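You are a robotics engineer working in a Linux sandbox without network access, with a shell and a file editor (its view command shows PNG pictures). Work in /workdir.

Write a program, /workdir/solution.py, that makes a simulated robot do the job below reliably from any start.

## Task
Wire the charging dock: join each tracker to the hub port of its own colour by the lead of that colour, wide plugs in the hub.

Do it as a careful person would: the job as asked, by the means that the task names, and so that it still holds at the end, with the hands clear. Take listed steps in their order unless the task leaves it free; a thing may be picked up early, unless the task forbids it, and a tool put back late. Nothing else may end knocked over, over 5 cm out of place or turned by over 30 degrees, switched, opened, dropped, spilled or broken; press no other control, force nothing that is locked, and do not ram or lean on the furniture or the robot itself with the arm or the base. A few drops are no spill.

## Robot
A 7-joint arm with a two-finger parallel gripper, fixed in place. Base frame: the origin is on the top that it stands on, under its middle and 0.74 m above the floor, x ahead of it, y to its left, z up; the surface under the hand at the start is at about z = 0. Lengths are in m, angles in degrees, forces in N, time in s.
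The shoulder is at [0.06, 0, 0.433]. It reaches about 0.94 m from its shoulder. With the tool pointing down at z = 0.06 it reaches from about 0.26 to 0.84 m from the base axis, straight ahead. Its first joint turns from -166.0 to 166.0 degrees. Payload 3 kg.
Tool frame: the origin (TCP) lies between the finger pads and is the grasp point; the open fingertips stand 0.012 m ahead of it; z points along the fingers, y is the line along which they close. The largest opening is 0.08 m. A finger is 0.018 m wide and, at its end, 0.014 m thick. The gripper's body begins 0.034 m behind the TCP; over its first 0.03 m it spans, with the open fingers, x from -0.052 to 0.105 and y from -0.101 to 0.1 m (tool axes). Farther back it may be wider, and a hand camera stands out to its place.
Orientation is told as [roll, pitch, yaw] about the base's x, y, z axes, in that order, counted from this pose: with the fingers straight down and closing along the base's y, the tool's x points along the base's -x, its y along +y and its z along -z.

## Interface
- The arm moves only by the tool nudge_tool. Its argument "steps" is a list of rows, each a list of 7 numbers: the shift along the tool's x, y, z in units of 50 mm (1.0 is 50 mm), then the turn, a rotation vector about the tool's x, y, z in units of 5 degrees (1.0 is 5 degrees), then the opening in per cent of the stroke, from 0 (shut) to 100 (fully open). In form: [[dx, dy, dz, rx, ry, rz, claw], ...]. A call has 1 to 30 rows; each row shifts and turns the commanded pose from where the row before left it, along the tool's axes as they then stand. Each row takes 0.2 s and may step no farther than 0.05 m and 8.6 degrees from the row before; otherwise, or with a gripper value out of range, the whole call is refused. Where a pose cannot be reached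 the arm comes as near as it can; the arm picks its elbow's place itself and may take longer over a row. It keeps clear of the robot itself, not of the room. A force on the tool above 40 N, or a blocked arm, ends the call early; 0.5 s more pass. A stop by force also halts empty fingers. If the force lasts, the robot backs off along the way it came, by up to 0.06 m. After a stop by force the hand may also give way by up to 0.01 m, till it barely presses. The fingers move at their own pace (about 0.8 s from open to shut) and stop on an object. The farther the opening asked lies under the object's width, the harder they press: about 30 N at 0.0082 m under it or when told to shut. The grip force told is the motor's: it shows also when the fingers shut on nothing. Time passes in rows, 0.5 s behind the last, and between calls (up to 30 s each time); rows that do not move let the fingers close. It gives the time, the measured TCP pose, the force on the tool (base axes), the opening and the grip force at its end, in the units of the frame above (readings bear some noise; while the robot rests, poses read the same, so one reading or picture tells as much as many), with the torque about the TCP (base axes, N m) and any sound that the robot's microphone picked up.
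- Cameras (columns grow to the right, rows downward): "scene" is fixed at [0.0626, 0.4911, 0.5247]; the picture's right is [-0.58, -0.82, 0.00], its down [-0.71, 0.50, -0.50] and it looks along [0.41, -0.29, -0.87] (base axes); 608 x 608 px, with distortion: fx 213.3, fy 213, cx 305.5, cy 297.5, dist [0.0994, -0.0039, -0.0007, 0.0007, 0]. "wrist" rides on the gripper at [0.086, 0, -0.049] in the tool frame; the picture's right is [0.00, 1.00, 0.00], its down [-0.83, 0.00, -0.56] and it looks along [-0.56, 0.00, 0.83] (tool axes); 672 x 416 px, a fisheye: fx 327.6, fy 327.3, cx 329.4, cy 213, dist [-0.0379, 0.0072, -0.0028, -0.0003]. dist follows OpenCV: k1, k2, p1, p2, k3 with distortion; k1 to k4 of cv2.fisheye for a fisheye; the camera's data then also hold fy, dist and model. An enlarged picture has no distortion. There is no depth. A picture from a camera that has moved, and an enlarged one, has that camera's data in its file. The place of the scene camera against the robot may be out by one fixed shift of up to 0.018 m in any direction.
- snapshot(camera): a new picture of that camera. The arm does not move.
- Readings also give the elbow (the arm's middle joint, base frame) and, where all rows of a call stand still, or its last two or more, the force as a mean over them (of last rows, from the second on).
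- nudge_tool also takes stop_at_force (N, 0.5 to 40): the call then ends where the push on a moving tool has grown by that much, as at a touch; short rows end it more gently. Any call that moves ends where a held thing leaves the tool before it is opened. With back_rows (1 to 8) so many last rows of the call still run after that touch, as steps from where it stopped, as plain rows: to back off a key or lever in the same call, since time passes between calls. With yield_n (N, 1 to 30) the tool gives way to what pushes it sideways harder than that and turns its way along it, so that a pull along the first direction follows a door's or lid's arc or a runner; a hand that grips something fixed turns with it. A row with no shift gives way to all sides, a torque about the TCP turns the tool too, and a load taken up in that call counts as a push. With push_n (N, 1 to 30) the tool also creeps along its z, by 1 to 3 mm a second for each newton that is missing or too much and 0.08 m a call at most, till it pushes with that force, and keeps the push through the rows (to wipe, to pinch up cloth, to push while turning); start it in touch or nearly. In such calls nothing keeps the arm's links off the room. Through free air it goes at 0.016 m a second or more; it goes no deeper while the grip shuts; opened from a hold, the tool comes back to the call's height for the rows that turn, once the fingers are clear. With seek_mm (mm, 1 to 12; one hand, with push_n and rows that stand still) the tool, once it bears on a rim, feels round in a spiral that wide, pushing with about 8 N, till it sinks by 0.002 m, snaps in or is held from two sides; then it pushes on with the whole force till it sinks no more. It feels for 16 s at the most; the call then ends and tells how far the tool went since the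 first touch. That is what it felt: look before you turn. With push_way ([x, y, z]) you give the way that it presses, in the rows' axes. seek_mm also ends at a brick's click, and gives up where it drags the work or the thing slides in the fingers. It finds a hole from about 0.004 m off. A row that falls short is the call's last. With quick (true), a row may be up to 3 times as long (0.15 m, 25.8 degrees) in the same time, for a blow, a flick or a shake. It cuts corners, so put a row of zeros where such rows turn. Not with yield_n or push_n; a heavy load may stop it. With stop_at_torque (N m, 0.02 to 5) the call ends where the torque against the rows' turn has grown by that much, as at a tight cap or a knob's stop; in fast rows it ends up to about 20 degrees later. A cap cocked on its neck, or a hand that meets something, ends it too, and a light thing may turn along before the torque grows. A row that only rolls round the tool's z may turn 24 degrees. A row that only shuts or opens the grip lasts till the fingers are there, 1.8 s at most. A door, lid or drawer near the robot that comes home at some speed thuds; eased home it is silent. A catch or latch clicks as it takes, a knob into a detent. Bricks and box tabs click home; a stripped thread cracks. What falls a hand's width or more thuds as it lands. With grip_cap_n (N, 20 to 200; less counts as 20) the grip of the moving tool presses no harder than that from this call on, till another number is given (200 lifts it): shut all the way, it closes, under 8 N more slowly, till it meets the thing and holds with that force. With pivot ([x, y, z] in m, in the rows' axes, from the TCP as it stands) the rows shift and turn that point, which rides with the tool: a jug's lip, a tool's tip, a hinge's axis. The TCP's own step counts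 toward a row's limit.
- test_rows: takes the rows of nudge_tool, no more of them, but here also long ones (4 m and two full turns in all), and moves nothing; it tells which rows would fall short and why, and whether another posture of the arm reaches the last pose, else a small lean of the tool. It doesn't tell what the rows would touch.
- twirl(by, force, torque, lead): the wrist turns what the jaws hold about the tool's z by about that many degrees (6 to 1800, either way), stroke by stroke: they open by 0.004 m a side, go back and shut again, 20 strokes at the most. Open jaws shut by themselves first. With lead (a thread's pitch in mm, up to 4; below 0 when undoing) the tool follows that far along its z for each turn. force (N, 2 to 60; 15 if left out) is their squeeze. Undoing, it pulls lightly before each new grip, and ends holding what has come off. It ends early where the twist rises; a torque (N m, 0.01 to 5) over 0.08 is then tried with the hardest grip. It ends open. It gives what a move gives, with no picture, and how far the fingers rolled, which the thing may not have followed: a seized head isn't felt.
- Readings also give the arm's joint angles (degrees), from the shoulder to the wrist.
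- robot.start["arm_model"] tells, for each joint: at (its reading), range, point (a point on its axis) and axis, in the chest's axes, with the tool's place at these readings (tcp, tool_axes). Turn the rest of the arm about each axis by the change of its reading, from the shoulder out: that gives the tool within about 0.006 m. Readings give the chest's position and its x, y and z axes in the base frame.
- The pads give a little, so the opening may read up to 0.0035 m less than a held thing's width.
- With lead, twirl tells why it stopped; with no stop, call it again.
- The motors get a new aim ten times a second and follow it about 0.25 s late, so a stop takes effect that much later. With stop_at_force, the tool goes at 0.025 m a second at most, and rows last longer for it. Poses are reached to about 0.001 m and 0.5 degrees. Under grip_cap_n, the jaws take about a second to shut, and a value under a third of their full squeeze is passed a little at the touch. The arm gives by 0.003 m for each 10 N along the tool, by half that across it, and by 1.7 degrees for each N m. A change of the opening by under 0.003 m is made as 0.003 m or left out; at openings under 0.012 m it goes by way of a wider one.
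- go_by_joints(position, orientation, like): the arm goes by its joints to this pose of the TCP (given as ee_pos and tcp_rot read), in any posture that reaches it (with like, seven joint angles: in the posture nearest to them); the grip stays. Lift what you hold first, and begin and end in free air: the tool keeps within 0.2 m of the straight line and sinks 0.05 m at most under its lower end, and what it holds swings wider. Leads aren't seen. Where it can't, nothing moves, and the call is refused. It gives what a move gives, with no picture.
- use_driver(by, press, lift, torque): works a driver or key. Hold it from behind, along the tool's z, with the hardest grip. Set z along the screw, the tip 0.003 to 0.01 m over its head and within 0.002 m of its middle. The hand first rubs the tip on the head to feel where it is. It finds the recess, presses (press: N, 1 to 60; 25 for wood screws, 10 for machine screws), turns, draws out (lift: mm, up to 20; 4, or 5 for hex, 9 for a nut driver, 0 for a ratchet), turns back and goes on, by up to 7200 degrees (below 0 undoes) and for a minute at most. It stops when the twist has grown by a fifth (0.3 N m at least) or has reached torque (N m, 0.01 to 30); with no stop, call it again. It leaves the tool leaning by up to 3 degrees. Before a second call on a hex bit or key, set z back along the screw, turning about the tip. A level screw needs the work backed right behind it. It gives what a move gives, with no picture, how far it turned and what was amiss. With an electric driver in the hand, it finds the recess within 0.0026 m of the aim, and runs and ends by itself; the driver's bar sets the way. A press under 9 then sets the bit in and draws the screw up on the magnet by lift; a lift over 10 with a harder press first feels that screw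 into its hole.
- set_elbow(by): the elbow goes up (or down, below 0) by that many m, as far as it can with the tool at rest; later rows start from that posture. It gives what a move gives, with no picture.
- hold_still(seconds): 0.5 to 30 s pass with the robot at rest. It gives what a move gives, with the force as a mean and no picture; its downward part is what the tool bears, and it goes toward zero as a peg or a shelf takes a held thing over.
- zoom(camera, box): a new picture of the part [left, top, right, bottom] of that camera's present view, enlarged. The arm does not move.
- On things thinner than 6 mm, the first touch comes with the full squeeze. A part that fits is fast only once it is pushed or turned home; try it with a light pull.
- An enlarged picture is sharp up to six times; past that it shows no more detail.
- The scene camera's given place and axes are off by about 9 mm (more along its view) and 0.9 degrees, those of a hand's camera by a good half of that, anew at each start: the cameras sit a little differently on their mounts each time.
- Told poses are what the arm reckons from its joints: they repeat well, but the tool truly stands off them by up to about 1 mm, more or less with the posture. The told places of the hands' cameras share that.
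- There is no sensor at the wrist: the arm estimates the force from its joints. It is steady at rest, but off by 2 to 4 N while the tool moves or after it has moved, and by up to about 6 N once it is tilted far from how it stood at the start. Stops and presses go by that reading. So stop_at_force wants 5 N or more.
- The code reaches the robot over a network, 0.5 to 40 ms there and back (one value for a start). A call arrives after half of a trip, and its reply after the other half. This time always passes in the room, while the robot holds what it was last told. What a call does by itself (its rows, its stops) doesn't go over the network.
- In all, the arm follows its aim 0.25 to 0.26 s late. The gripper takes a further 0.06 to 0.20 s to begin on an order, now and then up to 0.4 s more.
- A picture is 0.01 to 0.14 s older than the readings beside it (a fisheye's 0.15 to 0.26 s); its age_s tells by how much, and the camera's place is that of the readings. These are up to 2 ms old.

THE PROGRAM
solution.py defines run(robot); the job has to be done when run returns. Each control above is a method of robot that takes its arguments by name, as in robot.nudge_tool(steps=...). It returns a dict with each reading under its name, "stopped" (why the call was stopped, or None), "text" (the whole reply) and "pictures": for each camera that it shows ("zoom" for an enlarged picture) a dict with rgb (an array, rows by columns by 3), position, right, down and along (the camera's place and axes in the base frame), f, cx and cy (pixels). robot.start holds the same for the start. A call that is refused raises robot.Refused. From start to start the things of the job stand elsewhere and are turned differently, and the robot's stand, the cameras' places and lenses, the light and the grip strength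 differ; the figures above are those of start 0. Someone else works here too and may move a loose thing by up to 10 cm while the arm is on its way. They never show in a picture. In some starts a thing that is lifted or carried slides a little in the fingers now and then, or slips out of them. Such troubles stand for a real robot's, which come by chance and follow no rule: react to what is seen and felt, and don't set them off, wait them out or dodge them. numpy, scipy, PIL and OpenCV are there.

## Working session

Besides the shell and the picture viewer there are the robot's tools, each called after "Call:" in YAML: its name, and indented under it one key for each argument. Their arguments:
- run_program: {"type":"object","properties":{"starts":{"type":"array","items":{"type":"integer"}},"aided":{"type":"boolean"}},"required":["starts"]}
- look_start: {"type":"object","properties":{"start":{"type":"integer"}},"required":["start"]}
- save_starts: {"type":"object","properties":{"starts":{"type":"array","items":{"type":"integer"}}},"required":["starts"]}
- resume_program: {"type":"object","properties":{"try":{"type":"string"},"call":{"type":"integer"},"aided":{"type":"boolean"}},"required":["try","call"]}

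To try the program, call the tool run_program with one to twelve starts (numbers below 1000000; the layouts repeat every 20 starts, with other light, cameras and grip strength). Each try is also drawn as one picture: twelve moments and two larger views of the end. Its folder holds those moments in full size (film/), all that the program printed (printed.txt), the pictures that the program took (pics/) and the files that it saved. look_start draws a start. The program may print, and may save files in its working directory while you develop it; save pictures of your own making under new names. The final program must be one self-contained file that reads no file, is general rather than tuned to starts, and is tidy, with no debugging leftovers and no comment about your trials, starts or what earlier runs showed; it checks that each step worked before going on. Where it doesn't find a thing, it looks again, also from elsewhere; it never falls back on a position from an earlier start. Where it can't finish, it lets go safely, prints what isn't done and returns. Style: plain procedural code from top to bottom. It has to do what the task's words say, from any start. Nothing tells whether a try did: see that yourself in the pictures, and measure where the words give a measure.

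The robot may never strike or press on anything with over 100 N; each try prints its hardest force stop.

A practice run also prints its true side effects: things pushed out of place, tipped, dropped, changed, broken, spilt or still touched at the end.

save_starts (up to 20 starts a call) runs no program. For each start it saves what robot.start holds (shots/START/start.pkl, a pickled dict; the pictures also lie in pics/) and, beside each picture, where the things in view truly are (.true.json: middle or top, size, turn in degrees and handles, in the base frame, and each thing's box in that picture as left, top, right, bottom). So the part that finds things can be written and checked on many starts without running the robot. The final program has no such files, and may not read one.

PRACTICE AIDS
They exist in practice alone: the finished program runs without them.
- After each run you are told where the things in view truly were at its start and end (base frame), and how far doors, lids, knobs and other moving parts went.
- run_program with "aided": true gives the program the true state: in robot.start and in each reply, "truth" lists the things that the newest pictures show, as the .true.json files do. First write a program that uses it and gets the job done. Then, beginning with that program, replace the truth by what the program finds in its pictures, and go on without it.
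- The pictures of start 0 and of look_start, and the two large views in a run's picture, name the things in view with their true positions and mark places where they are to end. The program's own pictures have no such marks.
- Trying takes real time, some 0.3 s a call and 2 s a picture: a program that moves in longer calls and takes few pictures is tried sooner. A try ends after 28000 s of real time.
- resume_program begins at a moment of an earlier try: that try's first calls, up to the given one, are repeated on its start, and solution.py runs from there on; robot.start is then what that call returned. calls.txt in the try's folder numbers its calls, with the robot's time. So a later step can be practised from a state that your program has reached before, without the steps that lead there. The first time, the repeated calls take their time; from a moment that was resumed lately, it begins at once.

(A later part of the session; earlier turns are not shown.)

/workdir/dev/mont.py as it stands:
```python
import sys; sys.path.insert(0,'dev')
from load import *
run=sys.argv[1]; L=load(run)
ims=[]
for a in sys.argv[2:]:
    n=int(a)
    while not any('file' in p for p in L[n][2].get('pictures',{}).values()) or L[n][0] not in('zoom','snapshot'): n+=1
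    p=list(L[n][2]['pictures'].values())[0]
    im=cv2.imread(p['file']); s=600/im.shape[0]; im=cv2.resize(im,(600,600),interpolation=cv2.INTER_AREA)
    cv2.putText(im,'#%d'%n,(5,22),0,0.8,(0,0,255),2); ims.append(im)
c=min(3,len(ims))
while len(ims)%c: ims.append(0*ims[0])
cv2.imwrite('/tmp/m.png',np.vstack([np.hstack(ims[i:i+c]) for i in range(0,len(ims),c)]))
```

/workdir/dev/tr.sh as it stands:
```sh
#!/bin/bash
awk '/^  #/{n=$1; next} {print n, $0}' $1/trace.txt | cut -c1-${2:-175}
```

```bash
cd /workdir; python3 dev/mont.py runs/035_start214 178 189 201 210 220 230; cat src/c_dock.py
```

```text
# ---------------------------------------------------------------- the dock

def colour_patches(view):
    """Compact coloured patches, as if they lay level with the hub's top: (colour, middle, area)."""
    hue, strength = hue_and_strength(balanced(view["rgb"]))
    patches = []
    for colour in HUES:
        mask = near_hue(hue, colour) & (strength > 0.25) & (view["rgb"].max(2) > 50)
        for outline in cv2.findContours(mask.astype(np.uint8), cv2.RETR_EXTERNAL, cv2.CHAIN_APPROX_SIMPLE)[0]:
            if cv2.contourArea(outline) < 12:
                continue
            flat = (on_level(view, outline[:, 0], HUB_TOP)[:, :2] * 1000).astype(np.float32)
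            middle, sides, _ = cv2.minAreaRect(flat)
            area = cv2.contourArea(flat)
            if 13 < min(sides) and max(sides) < 52 and area > 0.6 * sides[0] * sides[1]:
                patches.append((colour, np.r_[np.array(middle) / 1000, HUB_TOP], area / 1e6))
    return patches


def find_hub(view):
    """The row of five labels on the hub's top: its middle, its direction and the colours along it."""
    patches = colour_patches(view)
    labels = [p for p in patches if 0.00022 < p[2] < 0.0008]
    best = None
    for row in itertools.product(*[[p for p in labels if p[0] == colour] for colour in HUES]):
        points = np.array([p[1] for p in row])
        if np.ptp(points, axis=0).max() > 5 * HUB_PITCH:
            continue
        along = np.linalg.svd(points - points.mean(0))[2][0]
        slots = np.round((points @ along - (points @ along).min()) / HUB_PITCH).astype(int)
        if len(set(slots)) < 4 or slots.max() > 4:
            continue
        first = (points - np.outer(slots * HUB_PITCH, along)).mean(0)
        misfit = np.abs(points - first - np.outer(slots * HUB_PITCH, along)).max()
        free = [s for s in range(slots.max() - 4, 5) if s not in slots]
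        shades = [sample(view["rgb"], project(view, first + along * s * HUB_PITCH)).min() for s in free]
        slots = np.r_[slots, free[int(np.argmax(shades))]]
        if misfit < 0.006 and (best is None or misfit < best[0]):
            best = (misfit, first + along * slots.mean() * HUB_PITCH, along, [COLOURS[i] for i in np.argsort(slots)])
    if best is None:
        return None
    _, middle, along, order = best
    # The trackers' discs stand behind the line of the labels, which tells the front from the back.
    out = np.cross(UP, along)
    behind = [(place - middle) @ out for _, place, area in patches
              if area > 0.0009 and 0.09 < abs((place - middle) @ along) < 0.3 and 0.006 < abs((place - middle) @ out) < 0.035]
    if not behind:
        return None
    if np.median(behind) > 0:
        along, order = -along, order[::-1]
    return {"middle": middle, "yaw": np.arctan2(along[1], along[0]), "order": order}


def hub_again(view, hub):
    """The hub's place anew, from three or more labels that agree on how far it stands from the known place. None without them."""
    labels = [((hub["order"].index(colour) - 2) * HUB_PITCH, place) for colour, place, area in colour_patches(view) if area < 0.0009]
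    middles = [place - x * heading(hub["yaw"]) for x, place in labels]
    groups = [[label for label, other in zip(labels, middles) if np.linalg.norm(other - middle) < 0.008]
              for middle in middles if np.linalg.norm(middle - hub["middle"]) < 0.05]
    group = max(groups, key=len, default=[])
    if len({x for x, _ in group}) < 3:
        return None
    along, middle = np.polyfit([x for x, _ in group], [place for _, place in group], 1)
    return dict(hub, middle=middle, yaw=np.arctan2(along[1], along[0]))


def dock_points(pose, local):
    """Points of the dock's frame in the base frame; pose is the hub's front foot and the dock's yaw."""
    return np.asarray(local) @ spin(UP * pose[3]).T + pose[:3]


def rim_corners(x, kind):
    w, h = np.array(RIMS[kind]) / 2
    return [[x - w, 0, PORT_Z - h], [x + w, 0, PORT_Z - h], [x + w, 0, PORT_Z + h], [x - w, 0, PORT_Z + h]]


def hub_outlines():
    """The rectangles printed on the hub, as (corners, is a thin line, lies on the top)."""
    outlines = []
    for x in np.arange(-2, 3) * HUB_PITCH:
        a, b = x - LABEL_WIDTH / 2, x + LABEL_WIDTH / 2
        (y0, y1), (z0, z1) = TOP_LABEL_Y, FRONT_LABEL_Z
        outlines.append(([[a, y0, HUB_TOP], [b, y0, HUB_TOP], [b, y1, HUB_TOP], [a, y1, HUB_TOP]], False, True))
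        outlines.append(([[a, 0, z0], [b, 0, z0], [b, 0, z1], [a, 0, z1]], False, False))
        outlines.append((rim_corners(x, "wide"), True, False))
    return outlines


def outline_marks(view, pose, outlines, reach):
    """Where the rectangles' sides show, within reach pixels: (points on the dock, pixels, normals)."""
    corners = np.array([o[0] for o in outlines])
    sides = np.roll(corners, -1, 1) - corners
    local = (corners[:, :, None] + sides[:, :, None] * np.array([[0.25], [0.5], [0.75]])).reshape(-1, 3)
    thin, on_top = (np.repeat([o[i] for o in outlines], 12) for i in (1, 2))
    pixels = project(view, dock_points(pose, local))
    along = unit(project(view, dock_points(pose, local + np.repeat(sides.reshape(-1, 3), 3, 0) * 0.01)) - pixels)
    outward = pixels - project(view, dock_points(pose, np.repeat(corners.mean(1), 12, 0)))
    normals = along[:, ::-1] * [1, -1]
    half = (outward * normals).sum(1)
    normals *= np.sign(half)[:, None]
    steps = np.arange(-reach - 1, reach + 1.1, 0.25)
    probes = pixels[:, None, None] + normals[:, None, None] * steps[:, None, None] \
        + along[:, None, None] * np.arange(-2, 3)[:, None]
    shade = sample(cv2.GaussianBlur(view["rgb"].max(2).astype(np.float32), (0, 0), 0.8), probes).mean(2)
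    score = np.where(thin[:, None], 4 * shade[:, 4:-4] - 2 * (shade[:, 8:] + shade[:, :-8]), shade[:, :-8] - shade[:, 8:])
    steps, peak = steps[4:-4], score.argmax(1)
    weights = np.maximum(score - 0.6 * score.max(1)[:, None], 0) * (np.abs(steps - steps[peak][:, None]) < 2)
    found = pixels + normals * ((weights * steps).sum(1) / (weights.sum(1) + 1e-9))[:, None]
    facing = unit(view["centre"] - dock_points(pose, local)) @ heading(pose[3] + np.pi / 2)
    good = (score.max(1) > 8) & (peak > 0) & (peak < len(steps) - 1) & in_picture(view, pixels, 8) \
        & (on_top | (facing > 0.4)) & (np.abs(half) > 2)
    return local[good], found[good], normals[good]


def fit_mount(views, marks, mount, pose):
    """The camera's mount and the dock's pose that agree best with the marks of all views."""
    def misfit(x):
        parts = [((project(mounted(view, x[:7]), dock_points(x[7:], local)) - found) * normals).sum(1)
                 for view, (local, found, normals) in zip(views, marks)]
        return np.concatenate(parts + [x[:7] / 0.01])
    fit = least_squares(misfit, np.r_[mount, pose], loss="soft_l1", f_scale=0.5, x_scale=0.001, max_nfev=25)
    return fit.x[:7], fit.x[7:], np.median(np.abs(fit.fun))


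def rim_offset(view, pose, x, kind):
    """How well a port's rim shows near its place on the face, and how far it stands off that place."""
    grid = np.stack(np.meshgrid(np.arange(-60, 61), np.arange(-45, 46)), -1) * 0.0002
    local = np.stack([x + grid[..., 0], 0 * grid[..., 0], PORT_Z + grid[..., 1]], -1)
    pixels = project(view, dock_points(pose, local))
    if not in_picture(view, pixels).all():
        return 0.0, np.zeros(3)
    face = sample(view["rgb"].min(2).astype(np.float32), pixels)
    w, h = np.array(RIMS[kind]) / 2
    edge = np.maximum(np.abs(grid[..., 0]) - w, np.abs(grid[..., 1]) - h)[15:-15, 15:-15]
    score = cv2.matchTemplate(face - cv2.GaussianBlur(face, (0, 0), 8),
                              np.exp(-(edge / 0.0005) ** 2).astype(np.float32), cv2.TM_CCOEFF_NORMED)
    row, column = ndimage.center_of_mass(np.maximum(score - 0.8 * score.max(), 0) + 1e-9)
    return float(score.max()), np.array([column - 15, 0, row - 15]) * 0.0002


def disc_colours(view, pose, x):
    """How much the disc of the tracker at x looks like each colour, by its front part, which the plate never hides."""
    front = np.array([[x + a, b, HUB_TOP] for a in np.linspace(-0.006, 0.006, 9) for b in np.linspace(-0.016, -0.012, 5)])
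    shade = sample(balanced(view["rgb"]), project(view, dock_points(pose, front))).mean(0)
    hue, strength = (layer[0, 0] for layer in hue_and_strength(shade[None, None]))
    return [min(strength, 0.4) * (2 * np.cos(np.radians(hue - own)) - 1) for own in HUES.values()] + [0.2 - min(strength, 0.4)]


def most_colourful(views):
    """The place within the arm's reach round which the pictures show most of all the leads' colours."""
    places = np.stack(np.meshgrid(*2 * [np.arange(-200, 201) * 0.004], 0.03), -1)[:, :, 0]
    shown = np.zeros((len(HUES), *places.shape[:2]), np.float32)
    for view in views:
        hue, strength = hue_and_strength(balanced(view["rgb"]))
        pixels = project(view, places)
        seen = in_picture(view, pixels) & (unit(places - view["centre"]) @ view["axes"][:, 2] > 0.45)
        shown += [sample(np.float32(near_hue(hue, colour) & (strength > 0.4)), pixels) * seen for colour in HUES]
    scores = np.prod([np.minimum(cv2.GaussianBlur(layer, (0, 0), 20), 0.03) + 1e-4 for layer in shown], 0)
    reach = np.linalg.norm(places, axis=-1)
    return places.reshape(-1, 3)[np.argmax(scores * (reach > 0.35) * (reach < 0.62))]


def search_hub(arm, afresh):
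    """The hub as the first pictures show it, else, or when asked afresh, from above the coloured things and round them."""
    views = [make_view(arm["robot"].start["pictures"][camera]) for camera in ("wrist", "scene")]
    hub = None if afresh else find_hub(views[0]) or find_hub(views[1])
    for count in range(7):
        if hub:
            break
        place = most_colourful(views)
        way = heading(np.arctan2(place[1], place[0]) - 2.4)
        camera_to(arm, above(place, 0.35) + 0.03 * min(count, 3) * heading(2.4 * count), way, 34)
        views.append(look(arm))
        hub = find_hub(views[-1]) or find_hub(look(arm, 416))
    return hub


def measure_dock(arm, hub):
    """Calibrate the hand's camera on the hub, take up the dock's frame and give each port's x. None where that fails."""
    views, marks = [], []
    for turn, slant, aside in ((-0.7, 30, 0), (0, -15, 0), (0.7, 35, 0), (0, 45, -0.06), (0, 45, 0.06)):
        way = heading(hub["yaw"] - np.pi / 2 + turn)
        back = UP * np.cos(np.radians(slant)) - way * np.sin(np.radians(slant))
        camera_to(arm, hub["middle"] + heading(hub["yaw"]) * aside + 0.19 * back, way, max(14, slant + 16))
        view = look(arm, 400 if aside else 340, (330, 150))
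        seen = hub_again(view, hub)
        if seen:
            hub = seen
            local = np.array([[x * HUB_PITCH, np.mean(TOP_LABEL_Y), HUB_TOP] for x in (-2, 0, 2)])
            pose = np.r_[hub["middle"] - dock_points(np.r_[0, 0, 0, hub["yaw"]], local[1]), hub["yaw"]]
            views.append(view)
            marks.append((np.repeat(local, 2, 0), np.repeat(project(view, dock_points(pose, local)), 2, 0),
                          np.tile(np.eye(2), (3, 1))))
    if len(views) < 4:
        return None
    outlines = hub_outlines()
    mount, pose, error = fit_mount(views, marks, np.zeros(7), pose)
    for reach, chosen in ((10, outlines[::3]), (7, outlines[::3]), (5, outlines[::3]), (3, outlines), (2, outlines)):
        marks = [outline_marks(mounted(view, mount), pose, chosen, reach) for view in views]
        mount, pose, error = fit_mount(views, marks, mount, pose)
    print("calibration", np.round(mount * 1000, 2), np.round(pose * 1000, 2), round(error, 2), [len(m[0]) for m in marks])  #dbg
    way = heading(pose[3] - np.pi / 2)
    for x in (0.2, -0.2):
        camera_to(arm, dock_points(pose, [x, 0.12, 0.185]), way, 58)
        views.append(look(arm, 360, (330, 150)))
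    places = [side * (FIRST_TRACKER + k * TRACKER_PITCH) for side in (-1, 1) for k in range(3)]
    scores = [rim_offset(mounted(views[-2 if x > 0 else -1], mount), pose, x, "narrow")[0] for x in places]
    print("rims", np.round(scores, 2))  #dbg
    if error > 0.7 or sorted(scores)[-5] < 0.4:
        return None
    places = [places[i] for i in np.argsort(scores)[-5:]]
    outlines += [(rim_corners(x, "narrow"), True, False) for x in places]
    for reach in (4, 3, 2):
        marks = [outline_marks(mounted(view, mount), pose, outlines, reach) for view in views]
        mount, pose, error = fit_mount(views, marks, mount, pose)
    print("calibration", np.round(mount * 1000, 2), np.round(pose * 1000, 2), round(error, 2), [len(m[0]) for m in marks])  #dbg
    matches = np.array([disc_colours(mounted(views[-2 if x > 0 else -1], mount), pose, x) for x in places])
    trackers, colours = linear_sum_assignment(-matches)
    print("discs", places, matches.round(2).tolist())  #dbg
    if matches[trackers, colours].min() < -0.1:
        return None
    ports = {(colour, "wide"): (k - 2) * HUB_PITCH for k, colour in enumerate(hub["order"])}
    ports.update({(COLOURS[colour], "narrow"): places[tracker] for tracker, colour in zip(trackers, colours)})
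    arm["mount"] = mount
    work_from(arm, pose[:3], spin(UP * pose[3]))
    return ports
```

View /tmp/m.png

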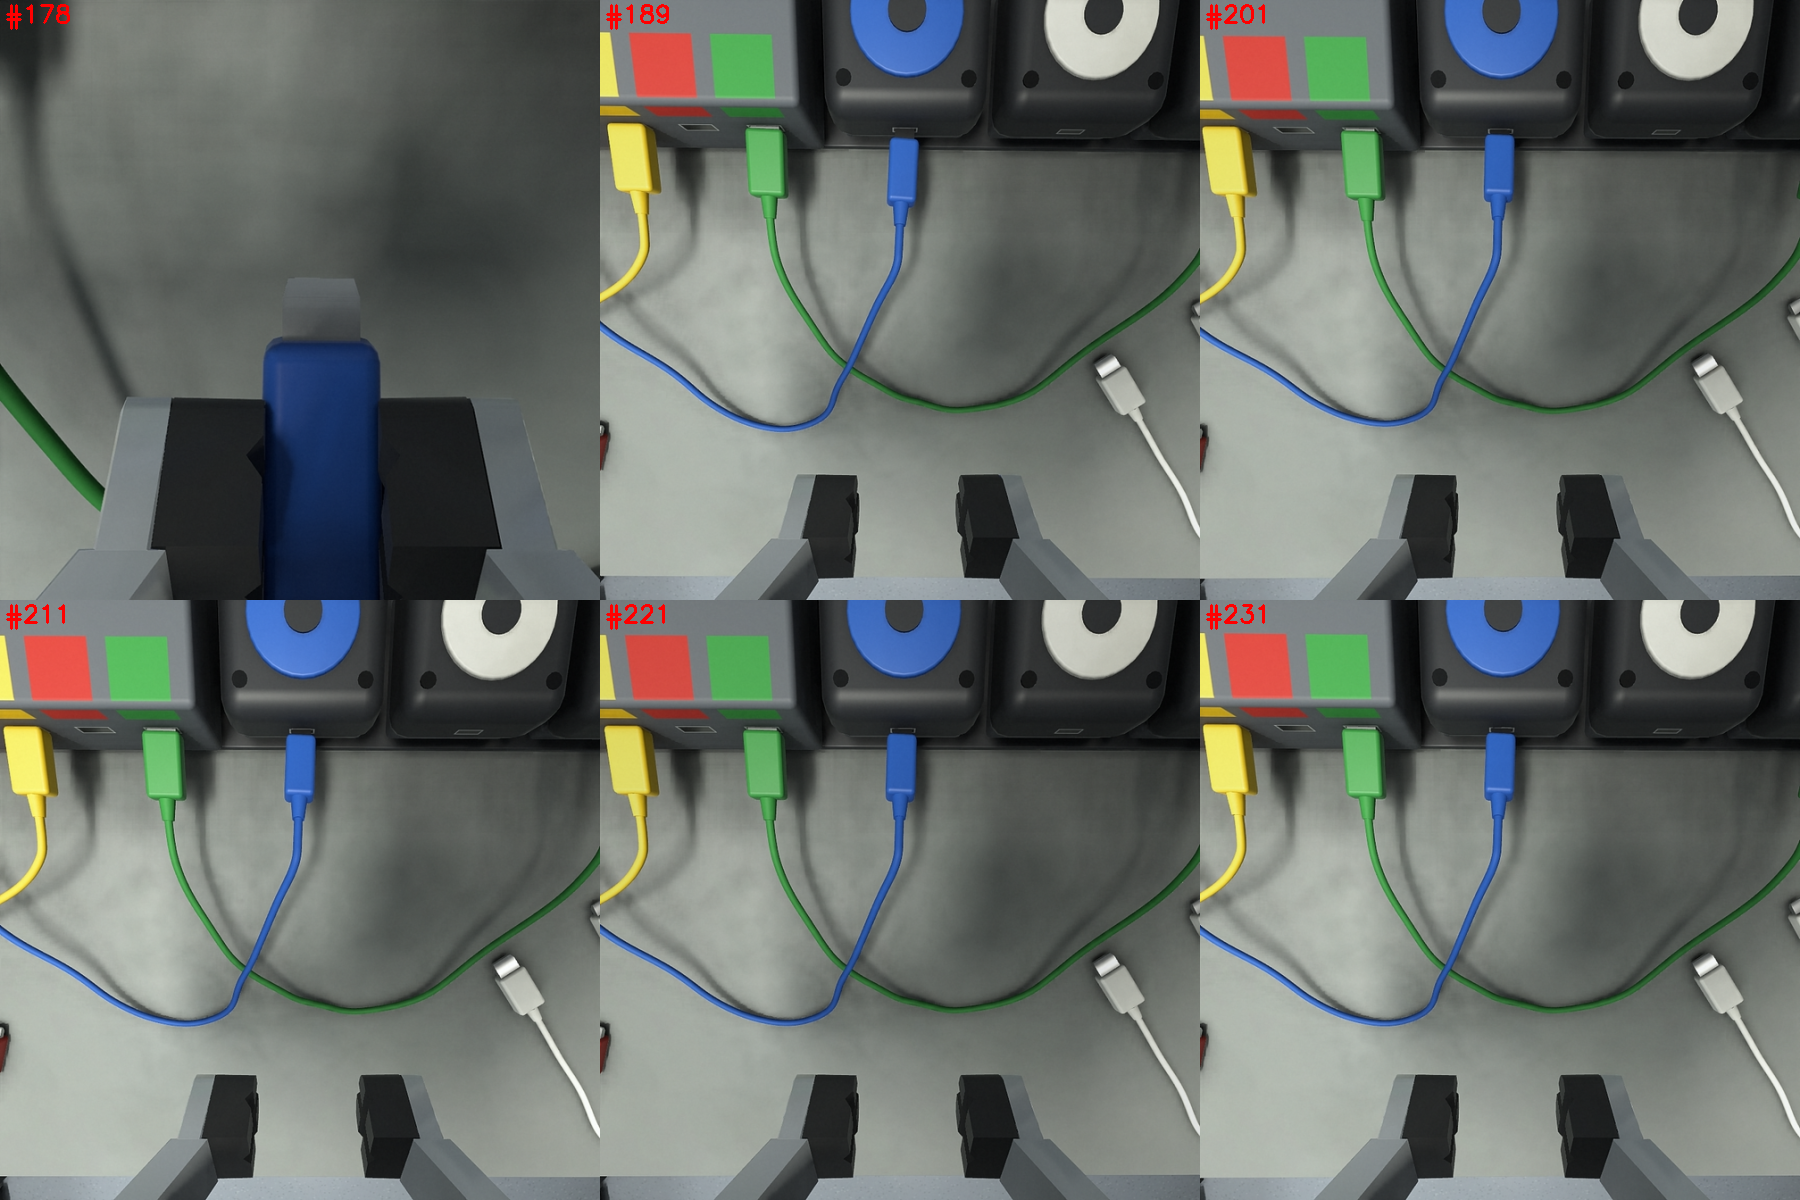

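```bash
cd /workdir; for r in runs/02[0-9]_* runs/03*; do if [ -f $r/trace.txt ] && grep -q ' proud' $r/trace.txt; then echo "== $r"; dev/tr.sh $r | awk '/ proud$/{p=1; printf "%s | prev: %s\n", $0, prev; next} /=====/{p=0} {if(p&&/press|take failed|in hand|put down/)print "      ",$0; if(/seat /)prev=$0}' | head -24; fi; done 2>/dev/null | cut -c1-150 | head -220
```

```text
== runs/022_start115
#76 ===== yellow wide proud | prev: #76 seat yellow wide 0.87 [-0.4  2.3  0.  13.3  0. ]
       #82 press True False 0.0052 [-1.1, -0.1, 2.9]
#225 ===== white wide proud | prev: #225 seat white wide 0.79 [-0.9  4.4  0.  36.8  0. ]
       #231 press True True 0.0043 [-1.7, 24.5, 0.6]
== runs/022_start118
#58 ===== green wide proud | prev: #58 seat green wide 0.96 [ -0.2   0.4   0.  -25.2   0. ]
       #64 press False False 0.0051 [-0.9, -3.0, 1.0]
#70 ===== green wide proud | prev: #70 seat green wide 0.9 [-0.2 -1.2  0.   1.9  0. ]
       #76 press False False 0.0054 [-1.8, -0.4, 0.5]
#82 ===== green wide proud | prev: #82 seat green wide 0.91 [-0.3 -1.3  0.   4.8  0. ]
       #90 in hand wide 0.9 [1.3 0.5 0.  7.6 0. ] 0.9 [ 1.4  1.5 -1.2  5.8 -2.7]
       #92 press True True 0.0049 [0.1, 27.4, -2.6]
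#198 ===== red narrow proud | prev: #198 seat red narrow 0.67 [-0.4 -1.   0.   4.9  0. ]
       #204 press False False 0.0051 [-0.5, -0.9, 0.3]
#210 ===== red narrow proud | prev: #210 seat red narrow 0.67 [-0.5 -1.3  0.   8.4  0. ]
       #216 press False False 0.0054 [-0.2, 0.0, -0.4]
#222 ===== red narrow proud | prev: #222 seat red narrow 0.67 [-0.2 -1.2  0.   4.5  0. ]
       #230 in hand narrow 0.91 [  0.7  -0.2   0.  -16.3   0. ] 0.9 [  0.7  -1.    0.9 -17.7  18.9]
       #232 press True True 0.0049 [1.0, 23.0, -0.3]
#318 ===== white narrow proud | prev: #318 seat white narrow 0.97 [  0.3  -1.    0.  -20.4   0. ]
       #324 press False False 0.0054 [-0.2, -1.0, 0.8]
#330 ===== white narrow proud | prev: #330 seat white narrow 0.96 [  0.3  -1.1   0.  -19.1   0. ]
       #336 press False False 0.0051 [-1.5, -3.9, -0.4]
#342 ===== white narrow proud | prev: #342 seat white narrow 0.97 [  0.2  -0.9   0.  -21.    0. ]
       #350 in hand narrow 1.05 [ 1.   0.3  0.  -2.7  0. ] 1.04 [ 0.9 -1.8  2.4 -6.5 28.8]
       #352 press True True 0.0046 [-1.1, 27.5, -2.1]
#367 ===== green narrow proud | prev: #367 seat green narrow 0.82 [   1.8   -0.2    0.  -152.     0. ]
       #373 press False False 0.0049 [0.1, 0.2, -1.0]
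== runs/023_start120
#146 ===== green narrow proud | prev: #146 seat green narrow 0.81 [   2.4   -0.8    0.  -149.     0. ]
       #152 press False True 0.0046 [-2.2, 32.7, -0.4]
== runs/023_start122
#238 ===== green narrow proud | prev: #238 seat green narrow 0.75 [   2.9    0.1    0.  -229.4    0. ]
       #244 press False True 0.0048 [0.0, 35.2, -1.0]
== runs/023_start135
#57 ===== green wide proud | prev: #57 seat green wide 0.91 [-0.3  2.3  0.  16.9  0. ]
       #63 press False True 0.0048 [1.0, 34.4, 1.3]
#70 ===== green wide proud | prev: #70 seat green wide 0.91 [-0.1  1.2  0.   3.6  0. ]
       #76 press False False 0.0047 [2.0, 1.1, -0.4]
#82 ===== green wide proud | prev: #82 seat green wide 0.92 [-0.2  0.3  0.   2.   0. ]
       #90 in hand wide 0.69 [ 0.3  1.7  0.  16.6  0. ] 0.89 [  0.4   1.7   0.6   6.9 -43.8]
       #94 press True False 0.0041 [0.3, 1.7, -2.9]
#273 ===== green narrow proud | prev: #273 seat green narrow 0.74 [   2.5   -0.8    0.  -224.7    0. ]
       #279 press False True 0.0041 [-3.9, 34.5, -0.9]
== runs/024_start142
#39 ===== green narrow proud | prev: #39 seat green narrow 0.9 [  0.3   1.3   0.  -32.1   0. ]
       #45 press True True 0.0038 [-2.8, 34.5, -0.2]
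== runs/024_start148
#268 ===== white narrow proud | prev: #268 seat white narrow 0.91 [0.4 0.7 0.  9.1 0. ]
       #274 press True True 0.0043 [-1.6, 28.5, -0.7]
#297 ===== green narrow proud | prev: #297 seat green narrow 0.85 [   2.4    0.2    0.  -142.     0. ]
       #303 press False True 0.0043 [1.8, 34.8, -1.3]
== runs/024_start157
#273 ===== yellow narrow proud | prev: #273 seat yellow narrow 0.55 [ -2.3   0.9   0.  206.9   0. ]
       #279 press False True 0.0051 [3.8, 33.6, 1.0]
== runs/025_start162
#39 ===== green narrow proud | prev: #39 seat green narrow 0.9 [  0.2   1.6   0.  -24.    0. ]
       #45 press True True 0.0038 [1.4, 30.5, 0.5]
== runs/025_start163
#326 ===== green narrow proud | prev: #326 seat green narrow 0.8 [   1.8   -0.8    0.  -151.7    0. ]
       #332 press False False 0.005 [-2.2, 0.9, 0.0]
== runs/025_start164
#269 ===== yellow narrow proud | prev: #269 seat yellow narrow 0.62 [ -2.2  -0.4   0.  172.7   0. ]
       #275 press False True 0.0048 [-0.3, 31.2, 1.4]
== runs/025_start168
#64 ===== green wide proud | prev: #64 seat green wide 0.97 [ -0.3   0.9   0.  -12.7   0. ]
       #70 press True False 0.0046 [-0.5, 0.8, 0.3]
#270 ===== green narrow proud | prev: #270 seat green narrow 0.88 [   1.5   -0.4    0.  -137.     0. ]
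       #276 press False False 0.0047 [-2.4, 0.4, 0.0]
== runs/025_start172
#156 ===== red narrow proud | prev: #156 seat red narrow 0.91 [-0.5  4.9  0.   8.8  0. ]
       #160 take failed -0.5 0.0
#166 ===== red narrow proud | prev: #166 seat red narrow 0.92 [-0.2  4.9  0.  11.2  0. ]
       #173 put down [130. 120.] -17
#307 ===== yellow narrow proud | prev: #307 seat yellow narrow 0.87 [-1.9  4.8  0.  71.8  0. ]
       #311 take failed -0.3 0.0
#317 ===== yellow narrow proud | prev: #317 seat yellow narrow 0.86 [-2.   4.9  0.  70.   0. ]
       #324 put down [175. 100.] 52
== runs/025_start173
#277 ===== white narrow proud | prev: #277 seat white narrow 0.8 [   3.3   -1.1    0.  -154.     0. ]
       #283 press False False 0.0051 [-0.4, 1.9, 2.9]
== runs/025_start176
#181 ===== blue wide proud | prev: #181 seat blue wide 0.91 [ -0.8   0.8   0.  -10.    0. ]
       #187 press True True 0.0039 [-2.5, 30.7, 1.5]
== runs/034_start192
#152 ===== red narrow proud | prev: #152 seat red narrow 0.89 [ 0.1  3.7  0.  -6.8  0. ]
       #158 press True True 0.0047 [3.2, 27.1, -1.2]
#229 ===== yellow narrow proud | prev: #229 seat yellow narrow 0.77 [ -3.3   4.7   0.  186.9   0. ]
       #233 take failed 0.0 0.0
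#239 ===== yellow narrow proud | prev: #239 seat yellow narrow 0.78 [ -3.5   5.1   0.  198.7   0. ]
       #246 put down [190.  80.] 52
== runs/034_start193
#393 ===== white narrow proud | prev: #393 seat white narrow 0.95 [   2.7    0.5    0.  -125.2    0. ]
       #399 press False False 0.0052 [-2.1, -0.1, 1.4]
#575 ===== blue narrow proud | prev: #575 seat blue narrow 0.82 [   2.3    0.6    0.  -122.2    0. ]
       #581 press False True 0.0056 [-3.7, 35.4, 0.9]
== runs/034_start194
#263 ===== green narrow proud | prev: #263 seat green narrow 0.75 [   2.8    0.5    0.  -211.6    0. ]
       #269 press False True 0.0048 [-0.2, 34.4, -1.3]
== runs/034_start198
#199 ===== green narrow proud | prev: #199 seat green narrow 0.79 [   1.8   -0.3    0.  -148.8    0. ]
       #205 press False False 0.0047 [-2.3, 0.1, 2.7]
== runs/034_start199
#225 ===== green narrow proud | prev: #225 seat green narrow 0.76 [   2.1    0.4    0.  -167.8    0. ]
       #231 press False True 0.0042 [-1.5, 34.2, 0.0]
== runs/035_start202
#85 ===== yellow wide proud | prev: #85 seat yellow wide 0.76 [  0.1   0.6   0.  -11.8]
       #91 press True False 0.005 [1.8, -2.6, 2.0]
== runs/035_start214
#191 ===== blue narrow proud | prev: #191 seat blue narrow 0.84 [  1.    3.3   0.  -50.8]
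       #197 press False False 0.0052 [0.8, 0.2, 0.8]
#203 ===== blue narrow proud | prev: #203 seat blue narrow 0.84 [  0.5   0.5   0.  -33.9]
       #207 take failed -0.6 0.011
#213 ===== blue narrow proud | prev: #213 seat blue narrow 0.83 [  0.6   0.5   0.  -43.5]
       #217 take failed -0.1 0.0
#223 ===== blue narrow proud | prev: #223 seat blue narrow 0.84 [  0.5   0.7   0.  -34.9]
       #227 take failed -0.6 0.0
#233 ===== blue narrow proud | prev: #233 seat blue narrow 0.81 [  0.9   0.8   0.  -37.9]
       #237 take failed 0.3 0.011
#243 ===== blue narrow proud | prev: #243 seat blue narrow 0.84 [  0.6   0.8   0.  -41.3]
       #247 take failed 0.7 0.0
#253 ===== blue narrow proud | prev: #253 seat blue narrow 0.84 [  0.6   0.8   0.  -42.8]
       #257 take failed -0.1 0.0
#263 ===== blue narrow proud | prev: #263 seat blue narrow 0.84 [  0.8   0.7   0.  -40.4]
       #267 take failed -0.4 0.011
#273 ===== blue narrow proud | prev: #273 seat blue narrow 0.85 [  1.    0.7   0.  -46.9]
       #277 take failed 0.5 0.0
#382 ===== green narrow proud | prev: #382 seat green narrow 0.83 [   4.7    0.9    0.  -283.8]
       #388 press False True 0.0052 [1.2, 28.5, 0.1]
== runs/035_start216
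#248 ===== white narrow proud | prev: #248 seat white narrow 0.81 [  0.5   1.8   0.  -41.1]
       #254 press True True 0.0051 [-3.0, 30.7, 1.0]
== runs/035_start237
#233 ===== yellow narrow proud | prev: #233 seat yellow narrow 0.53 [ -2.1  -0.3   0.  176.7]
       #239 press False True 0.0054 [6.9, 34.0, 1.2]
#351 ===== blue narrow proud | prev: #351 seat blue narrow 0.68 [   5.     1.5    0.  -286.2]
       #357 press False True 0.005 [-3.9, 32.7, 1.8]
```

```bash
cd /workdir; for r in runs/035*; do echo "== $r"; dev/tr.sh $r | grep -A2 'in hand' | awk '/in hand/{print} /press|seek|put down/{print "          ", $0}' | python3 -c "
import sys,re
L=sys.stdin.read().split('\n')
for i,l in enumerate(L):
    m=re.match(r'(#\d+) in hand (\w+) ([\d.]+) \[(.*?)\] ([\d.]+) \[(.*?)\]',l)
    if m:
        a,b=float(m[3]),float(m[5]); fr=[float(x) for x in m[6].split()]
        if (b-a>0.035 and abs(fr[4])>60 or b<0.55) and not (m[2]=='narrow' and i and L[i-1].startswith(m[1]+' in hand wide')): print(l, '|', L[i+1].strip()[:50])
"; done
```

```text
== runs/035_start201
#141 in hand narrow 0.39 [ -2.1   7.9   0.  -76.1   0.   56.4] 0.78 [ -1.1  -0.    7.1 -47.7 298.8 288.7] | #143 press True True 0.0048 [-4.0, 29.6, 1.4]
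#158 in hand wide 0.45 [-1.5  0.4  0.  16.1  0.  59.6] 0.59 [    0.3     2.4    -3.1    14.9  -158.1 -1157.8] | #158 in hand narrow 0.68 [  0.2   0.1   0.   20.8 
#163 in hand wide 0.42 [ -2.6   1.1   0.  -27.5   0.  -15.1] 0.59 [  -1.     6.8   -8.4  -14.6 -231.  1123.1] | #163 in hand narrow 0.6 [ -0.8   0.2   0.  -16.4  
#214 in hand narrow 0.42 [ -0.6   1.3   0.  -40.1   0.   -0.2] 0.46 [ -1.3   2.6  -1.4  -6.  -59.2  -0.3] | #216 press False True 0.0112 [-2.1, 20.1, -6.3]
#219 in hand narrow 0.37 [-0.1  0.5  0.  21.6  0.  -0.1] 0.45 [  0.2  -1.    1.6   4.8 -18.5   0.5] | #221 seek snap -3.4 [0.0001, -0.0073, 0.0031]
== runs/035_start202
#43 in hand wide 0.54 [ 0.9  0.7  0.  11.4  0.   0. ] 0.54 [  0.9   1.1  -0.5   9.3 -15.2   0.1] | #45 press False True 0.0147 [-0.5, 22.8, -0.2]
#182 in hand narrow 0.59 [  0.9   1.6   0.  -12.2   0.    0.1] 0.67 [ 0.9  0.9  0.6 -9.9 92.   0.1] | #184 press False True 0.0113 [1.1, 14.2, -3.6]
== runs/035_start205
#48 in hand wide 0.48 [ -0.2   1.7   0.  -20.9   0.    0.2] 0.6 [ -0.2   1.5   0.4 -21.2  68.6   0.4] | #50 seek  -6.0 [-0.0012, -0.0153, 0.0012]
#52 in hand wide 0.43 [ -0.    2.5   0.  -31.8   0.   -0.1] 0.61 [  -0.2    5.8   -5.7  -17.  -424.5    1.1] | #54 seek  -4.2 [0.0009, -0.0118, 0.0009]
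#108 in hand wide 0.57 [ 0.4 -0.   0.   4.9  0.  -0.1] 0.65 [  0.5   0.5   0.7  -0.8 -85.8  -0.1] | #110 seek snap -1.2 [-0.0002, -0.0073, 0.0013]
== runs/035_start208
#230 in hand narrow 0.49 [  0.4  -2.1   0.  -34.4   0.   -0.2] 0.54 [  0.3  -3.6   2.6 -35.9  77.8  -0.1] | #232 press True True 0.0111 [1.5, 10.9, 1.2]
== runs/035_start213
#52 in hand wide 0.5 [-0.1  2.8  0.  43.2  0.   0. ] 0.62 [  -0.     1.4   -0.    38.9 -113.5   -0.3] | #54 press False True 0.015 [-0.8, 31.5, -3.5]
#57 in hand wide 0.58 [-0.2  0.4  0.  -8.9  0.  -0. ] 0.66 [  -0.2   -1.1    0.1  -14.1 -133.8    0.3] | #59 seek snap 0.3 [-0.0002, -0.0058, 0.0001]
#200 in hand wide 0.55 [ -0.3  -1.3   0.   16.1   0.  148.5] 0.64 [ -0.2  -1.4   2.2  13.2 -87.7  -2.9] | #200 in hand narrow 0.47 [  1.7  -0.7   0.   21.5 
#218 in hand narrow 0.49 [-0.7  5.8  0.  20.9  0.  -0. ] 0.51 [ -0.8   7.8  -2.2  14.3 -48.2  -0.4] | #220 press True True 0.0114 [-2.0, 17.8, -1.9]
== runs/035_start214
#155 in hand narrow 0.35 [-0.3 -5.1  0.   2.2  0.  -0.1] 0.74 [  -0.4   -1.3   -3.   -30.8 -392.8   -1.1] | #157 seek  -15.9 [0.0024, -0.0206, 0.0033]
#159 in hand narrow 0.42 [ 0.2 14.   0.  63.8  0.   0. ] 0.5 [-0.2 15.  -7.  25.3 -0.2 -0.5] | #161 seek  -13.3 [0.0009, -0.0116, 0.0089]
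#163 in hand narrow 0.37 [-0.  12.4  0.   6.3  0.  -0.3] 0.5 [  0.1   9.8   9.9  17.7 -39.    0.9] | #164 put down [-155.  100.] -52
#178 in hand narrow 0.45 [-1.  -0.1  0.  39.3  0.   0. ] 0.52 [  -0.1   -1.     4.3   -9.9 -155.6    0.4] | #180 press False True 0.0116 [-2.0, 15.7, -0.1]
#349 in hand narrow 0.42 [-0.3 10.6  0.  23.9  0.  -0. ] 0.51 [-0.2 12.6 -2.7  9.8 27.  -0.5] | #350 put down [-140.   80.] -34
#363 in hand narrow 0.57 [ -0.4  -2.1   0.  -10.5   0.  126.6] 0.72 [  -0.4   -1.5    0.5  -23.6 -118.8   90.8] | #365 press True True 0.005 [-1.4, 20.0, 1.6]
== runs/035_start216
#98 in hand wide 0.52 [ 1.5 -1.5  0.  -7.7  0.  -0.1] 0.67 [  1.7  -2.    3.  -19.3 -80.7   0.1] | #100 seek snap -1.9 [-0.0001, -0.0077, 0.0023]
#126 in hand narrow 0.46 [  1.9  -0.3   0.  -41.    0.    0. ] 0.5 [  1.8  -1.9   2.7 -28.8  11.1   0.5] | #128 press False True 0.011 [-3.4, 21.0, -1.2]
#170 in hand wide 0.64 [ 0.2  2.2  0.   5.8  0.  45.8] 0.76 [ 0.3  2.2 -1.9  2.2 83.2 33.6] | #172 press False False 0.0045 [0.1, 2.6, 0.1]
#174 in hand wide 0.55 [-0.1 -1.4  0.  -6.5  0.  87. ] 0.72 [  -0.4   -1.9   -0.2    5.5 -256.1  -48.9] | #176 seek  4.8 [0.0041, -0.002, 0.0038]
#197 in hand wide 0.5 [ 0.2 -0.5  0.  -4.3  0.  60.3] 0.67 [   0.1    0.1   -1.7   -4.6 -124.9   32.3] | #197 in hand narrow 0.46 [ 1.9 -0.8  0.  -1.5  0. 
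#224 in hand narrow 0.55 [  2.2   8.1   0.  -10.2   0.   -0. ] 0.59 [   2.2    8.8    1.    -7.3 -111.6    0.1] | #225 put down [-140.   80.] -34
#238 in hand narrow 0.55 [  1.7  -1.7   0.  -34.1   0.  283.4] 0.72 [   1.4   -2.6    4.1  -24.4 -166.  -176.4] | #240 press False True 0.0051 [-0.9, 31.0, -2.4]
== runs/035_start217
#61 in hand narrow 0.52 [ 0.1  0.4  0.   4.5  0.  -0. ] 0.61 [ 0.1  0.1 -0.  13.5 67.9 -0. ] | #63 press True True 0.0113 [4.2, 15.6, -2.8]
#141 in hand narrow 0.47 [-0.  -3.8  0.  14.3  0.   0.1] 0.7 [  -0.4    0.1   -3.1  -37.3 -404.2    0.8] | #143 seek  -16.3 [-0.0011, -0.0215, -0.003]
#145 in hand narrow 0.34 [-0.3 13.5  0.  34.7  0.   0.1] 0.49 [ -0.5  14.1  -7.   43.4 -85.2  -1.6] | #147 seek  -13.7 [0.0011, -0.0163, 0.0078]
#149 in hand narrow 0.35 [-0.1 14.8  0.  31.8  0.   0. ] 0.41 [  0.2   8.    0.8  -2.2 -65.1  -0.6] | #150 put down [-110.   60.] -34
#165 in hand narrow 0.47 [ -2.1   1.7   0.    9.2   0.  144.4] 0.79 [  -0.8   -0.2    8.   -65.  -390.3  -34.5] | #167 press False False 0.0051 [0.4, 2.2, 0.3]
#169 in hand narrow 0.65 [  0.   -0.3   0.   12.7   0.  -78. ] 0.77 [  -0.4   -0.    -4.9   -4.7 -134.6  132.5] | #171 press True True 0.0047 [0.0, 24.9, -0.7]
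#199 in hand wide 0.35 [ -1.1   3.6   0.   29.6   0.  126.7] 0.55 [    1.      1.8    -1.6    14.6  -223.  -1270.5] | #199 in hand narrow 0.68 [  0.9   0.9   0.   23.9 
#203 in hand wide 0.37 [   0.7    2.1    0.   -16.4    0.  -180.1] 0.54 [  -2.6    6.3   -7.4  -54.9 -209.3  945.6] | #203 in hand narrow 0.73 [  -1.    -0.3    0.   -2
#270 in hand narrow 0.62 [  0.3   0.3   0.   -4.3   0.  203. ] 0.68 [  -0.     0.3    1.1    5.4 -108.9 -239.1] | #272 press False False 0.0 [0.3, 1.3, 1.8]
== runs/035_start218
== runs/035_start219
#94 in hand wide 0.51 [-0.5  2.4  0.  16.9  0.  -0. ] 0.56 [  -0.1    1.5    5.1   -6.2 -229.1   -0. ] | #96 press False True 0.0154 [-2.9, 25.1, -1.0]
#99 in hand wide 0.53 [-0.3  0.4  0.   7.6  0.  -0. ] 0.63 [   0.1   -0.9    7.5  -11.8 -382.8    0.7] | #101 seek snap -0.9 [-0.0001, -0.0072, 0.0]
#148 in hand narrow 0.52 [ -0.6   1.    0.  -30.4   0.   -0.1] 0.54 [ -0.6   0.2   1.  -28.7  32.4  -0.2] | #150 press False True 0.0112 [-2.2, 20.8, -2.9]
#153 in hand narrow 0.52 [ 0.5  0.1  0.   0.7  0.  -0.2] 0.52 [ 0.5 -0.2  0.5 -0.9 -4.9 -0. ] | #155 seek snap 0.4 [-0.0009, -0.0044, 0.0005]
#220 in hand narrow 0.42 [-0.6  1.5  0.  -7.5  0.  -0.1] 0.58 [  -0.8    3.6   -2.6  -17.7 -106.3   -0.9] | #222 seek snap -0.0 [-0.0012, -0.0073, -0.0027]
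== runs/035_start233
#56 in hand wide 0.61 [-0.1 -0.4  0.   6.8  0.  -0. ] 0.65 [  -0.1   -1.6    0.5    6.1 -146.1   -0.3] | #58 seek  3.7 [-0.0019, -0.0054, -0.0012]
#170 in hand narrow 0.59 [ 0.6 -0.6  0.  30.3  0.  -0.1] 0.64 [  0.5  -0.1   0.2  34.5 -62.    0.1] | #172 seek snap -2.6 [0.0001, -0.0066, 0.0026]
#201 in hand wide 0.64 [ -0.4   0.1   0.  -31.7   0.   40.1] 0.76 [  -0.4    1.3   -0.2  -43.  -148.9   91.7] | #201 in hand narrow 0.47 [   1.5    0.5    0.   -1
== runs/035_start237
#81 in hand wide 0.56 [ 0.1 -0.1  0.  -8.4  0.   0.2] 0.66 [  -0.1   -0.8    2.9   -0.8 -106.8   -0.5] | #83 press True True 0.0151 [1.5, 16.2, -1.4]
#118 in hand narrow 0.63 [ -0.3  -1.5   0.  -34.6   0.    0. ] 0.74 [  -0.2   -2.9    0.9  -46.2 -221.9    0.2] | #120 press False True 0.0112 [-0.7, 21.0, 7.6]
#123 in hand narrow 0.62 [ -0.2   0.    0.  -16.9   0.   -0. ] 0.67 [ -0.2   0.8   0.  -23.5 -94.5  -0.7] | #125 seek  -13.6 [0.0009, -0.0179, 0.0005]
#127 in hand narrow 0.42 [ 0.2  4.4  0.  31.2  0.  -0.5] 0.54 [  -0.1    7.7   -4.7   11.3 -283.2    0.2] | #129 seek  -8.2 [-0.002, 0.0, 0.0009]
#303 in hand wide 0.32 [  -0.     1.8    0.  -117.3    0.    75.1] 0.72 [  -1.    -0.8    8.3  -85.  -249.2 -371.1] | #305 press False False 0.0054 [1.8, 3.3, 0.3]
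#307 in hand wide 0.53 [ -0.6  -0.6   0.  -19.9   0.  139.8] 0.69 [   0.2    1.1   -3.2  -11.3 -147.7  207.2] | #309 press False False 0.0054 [0.5, 5.8, 0.9]
```

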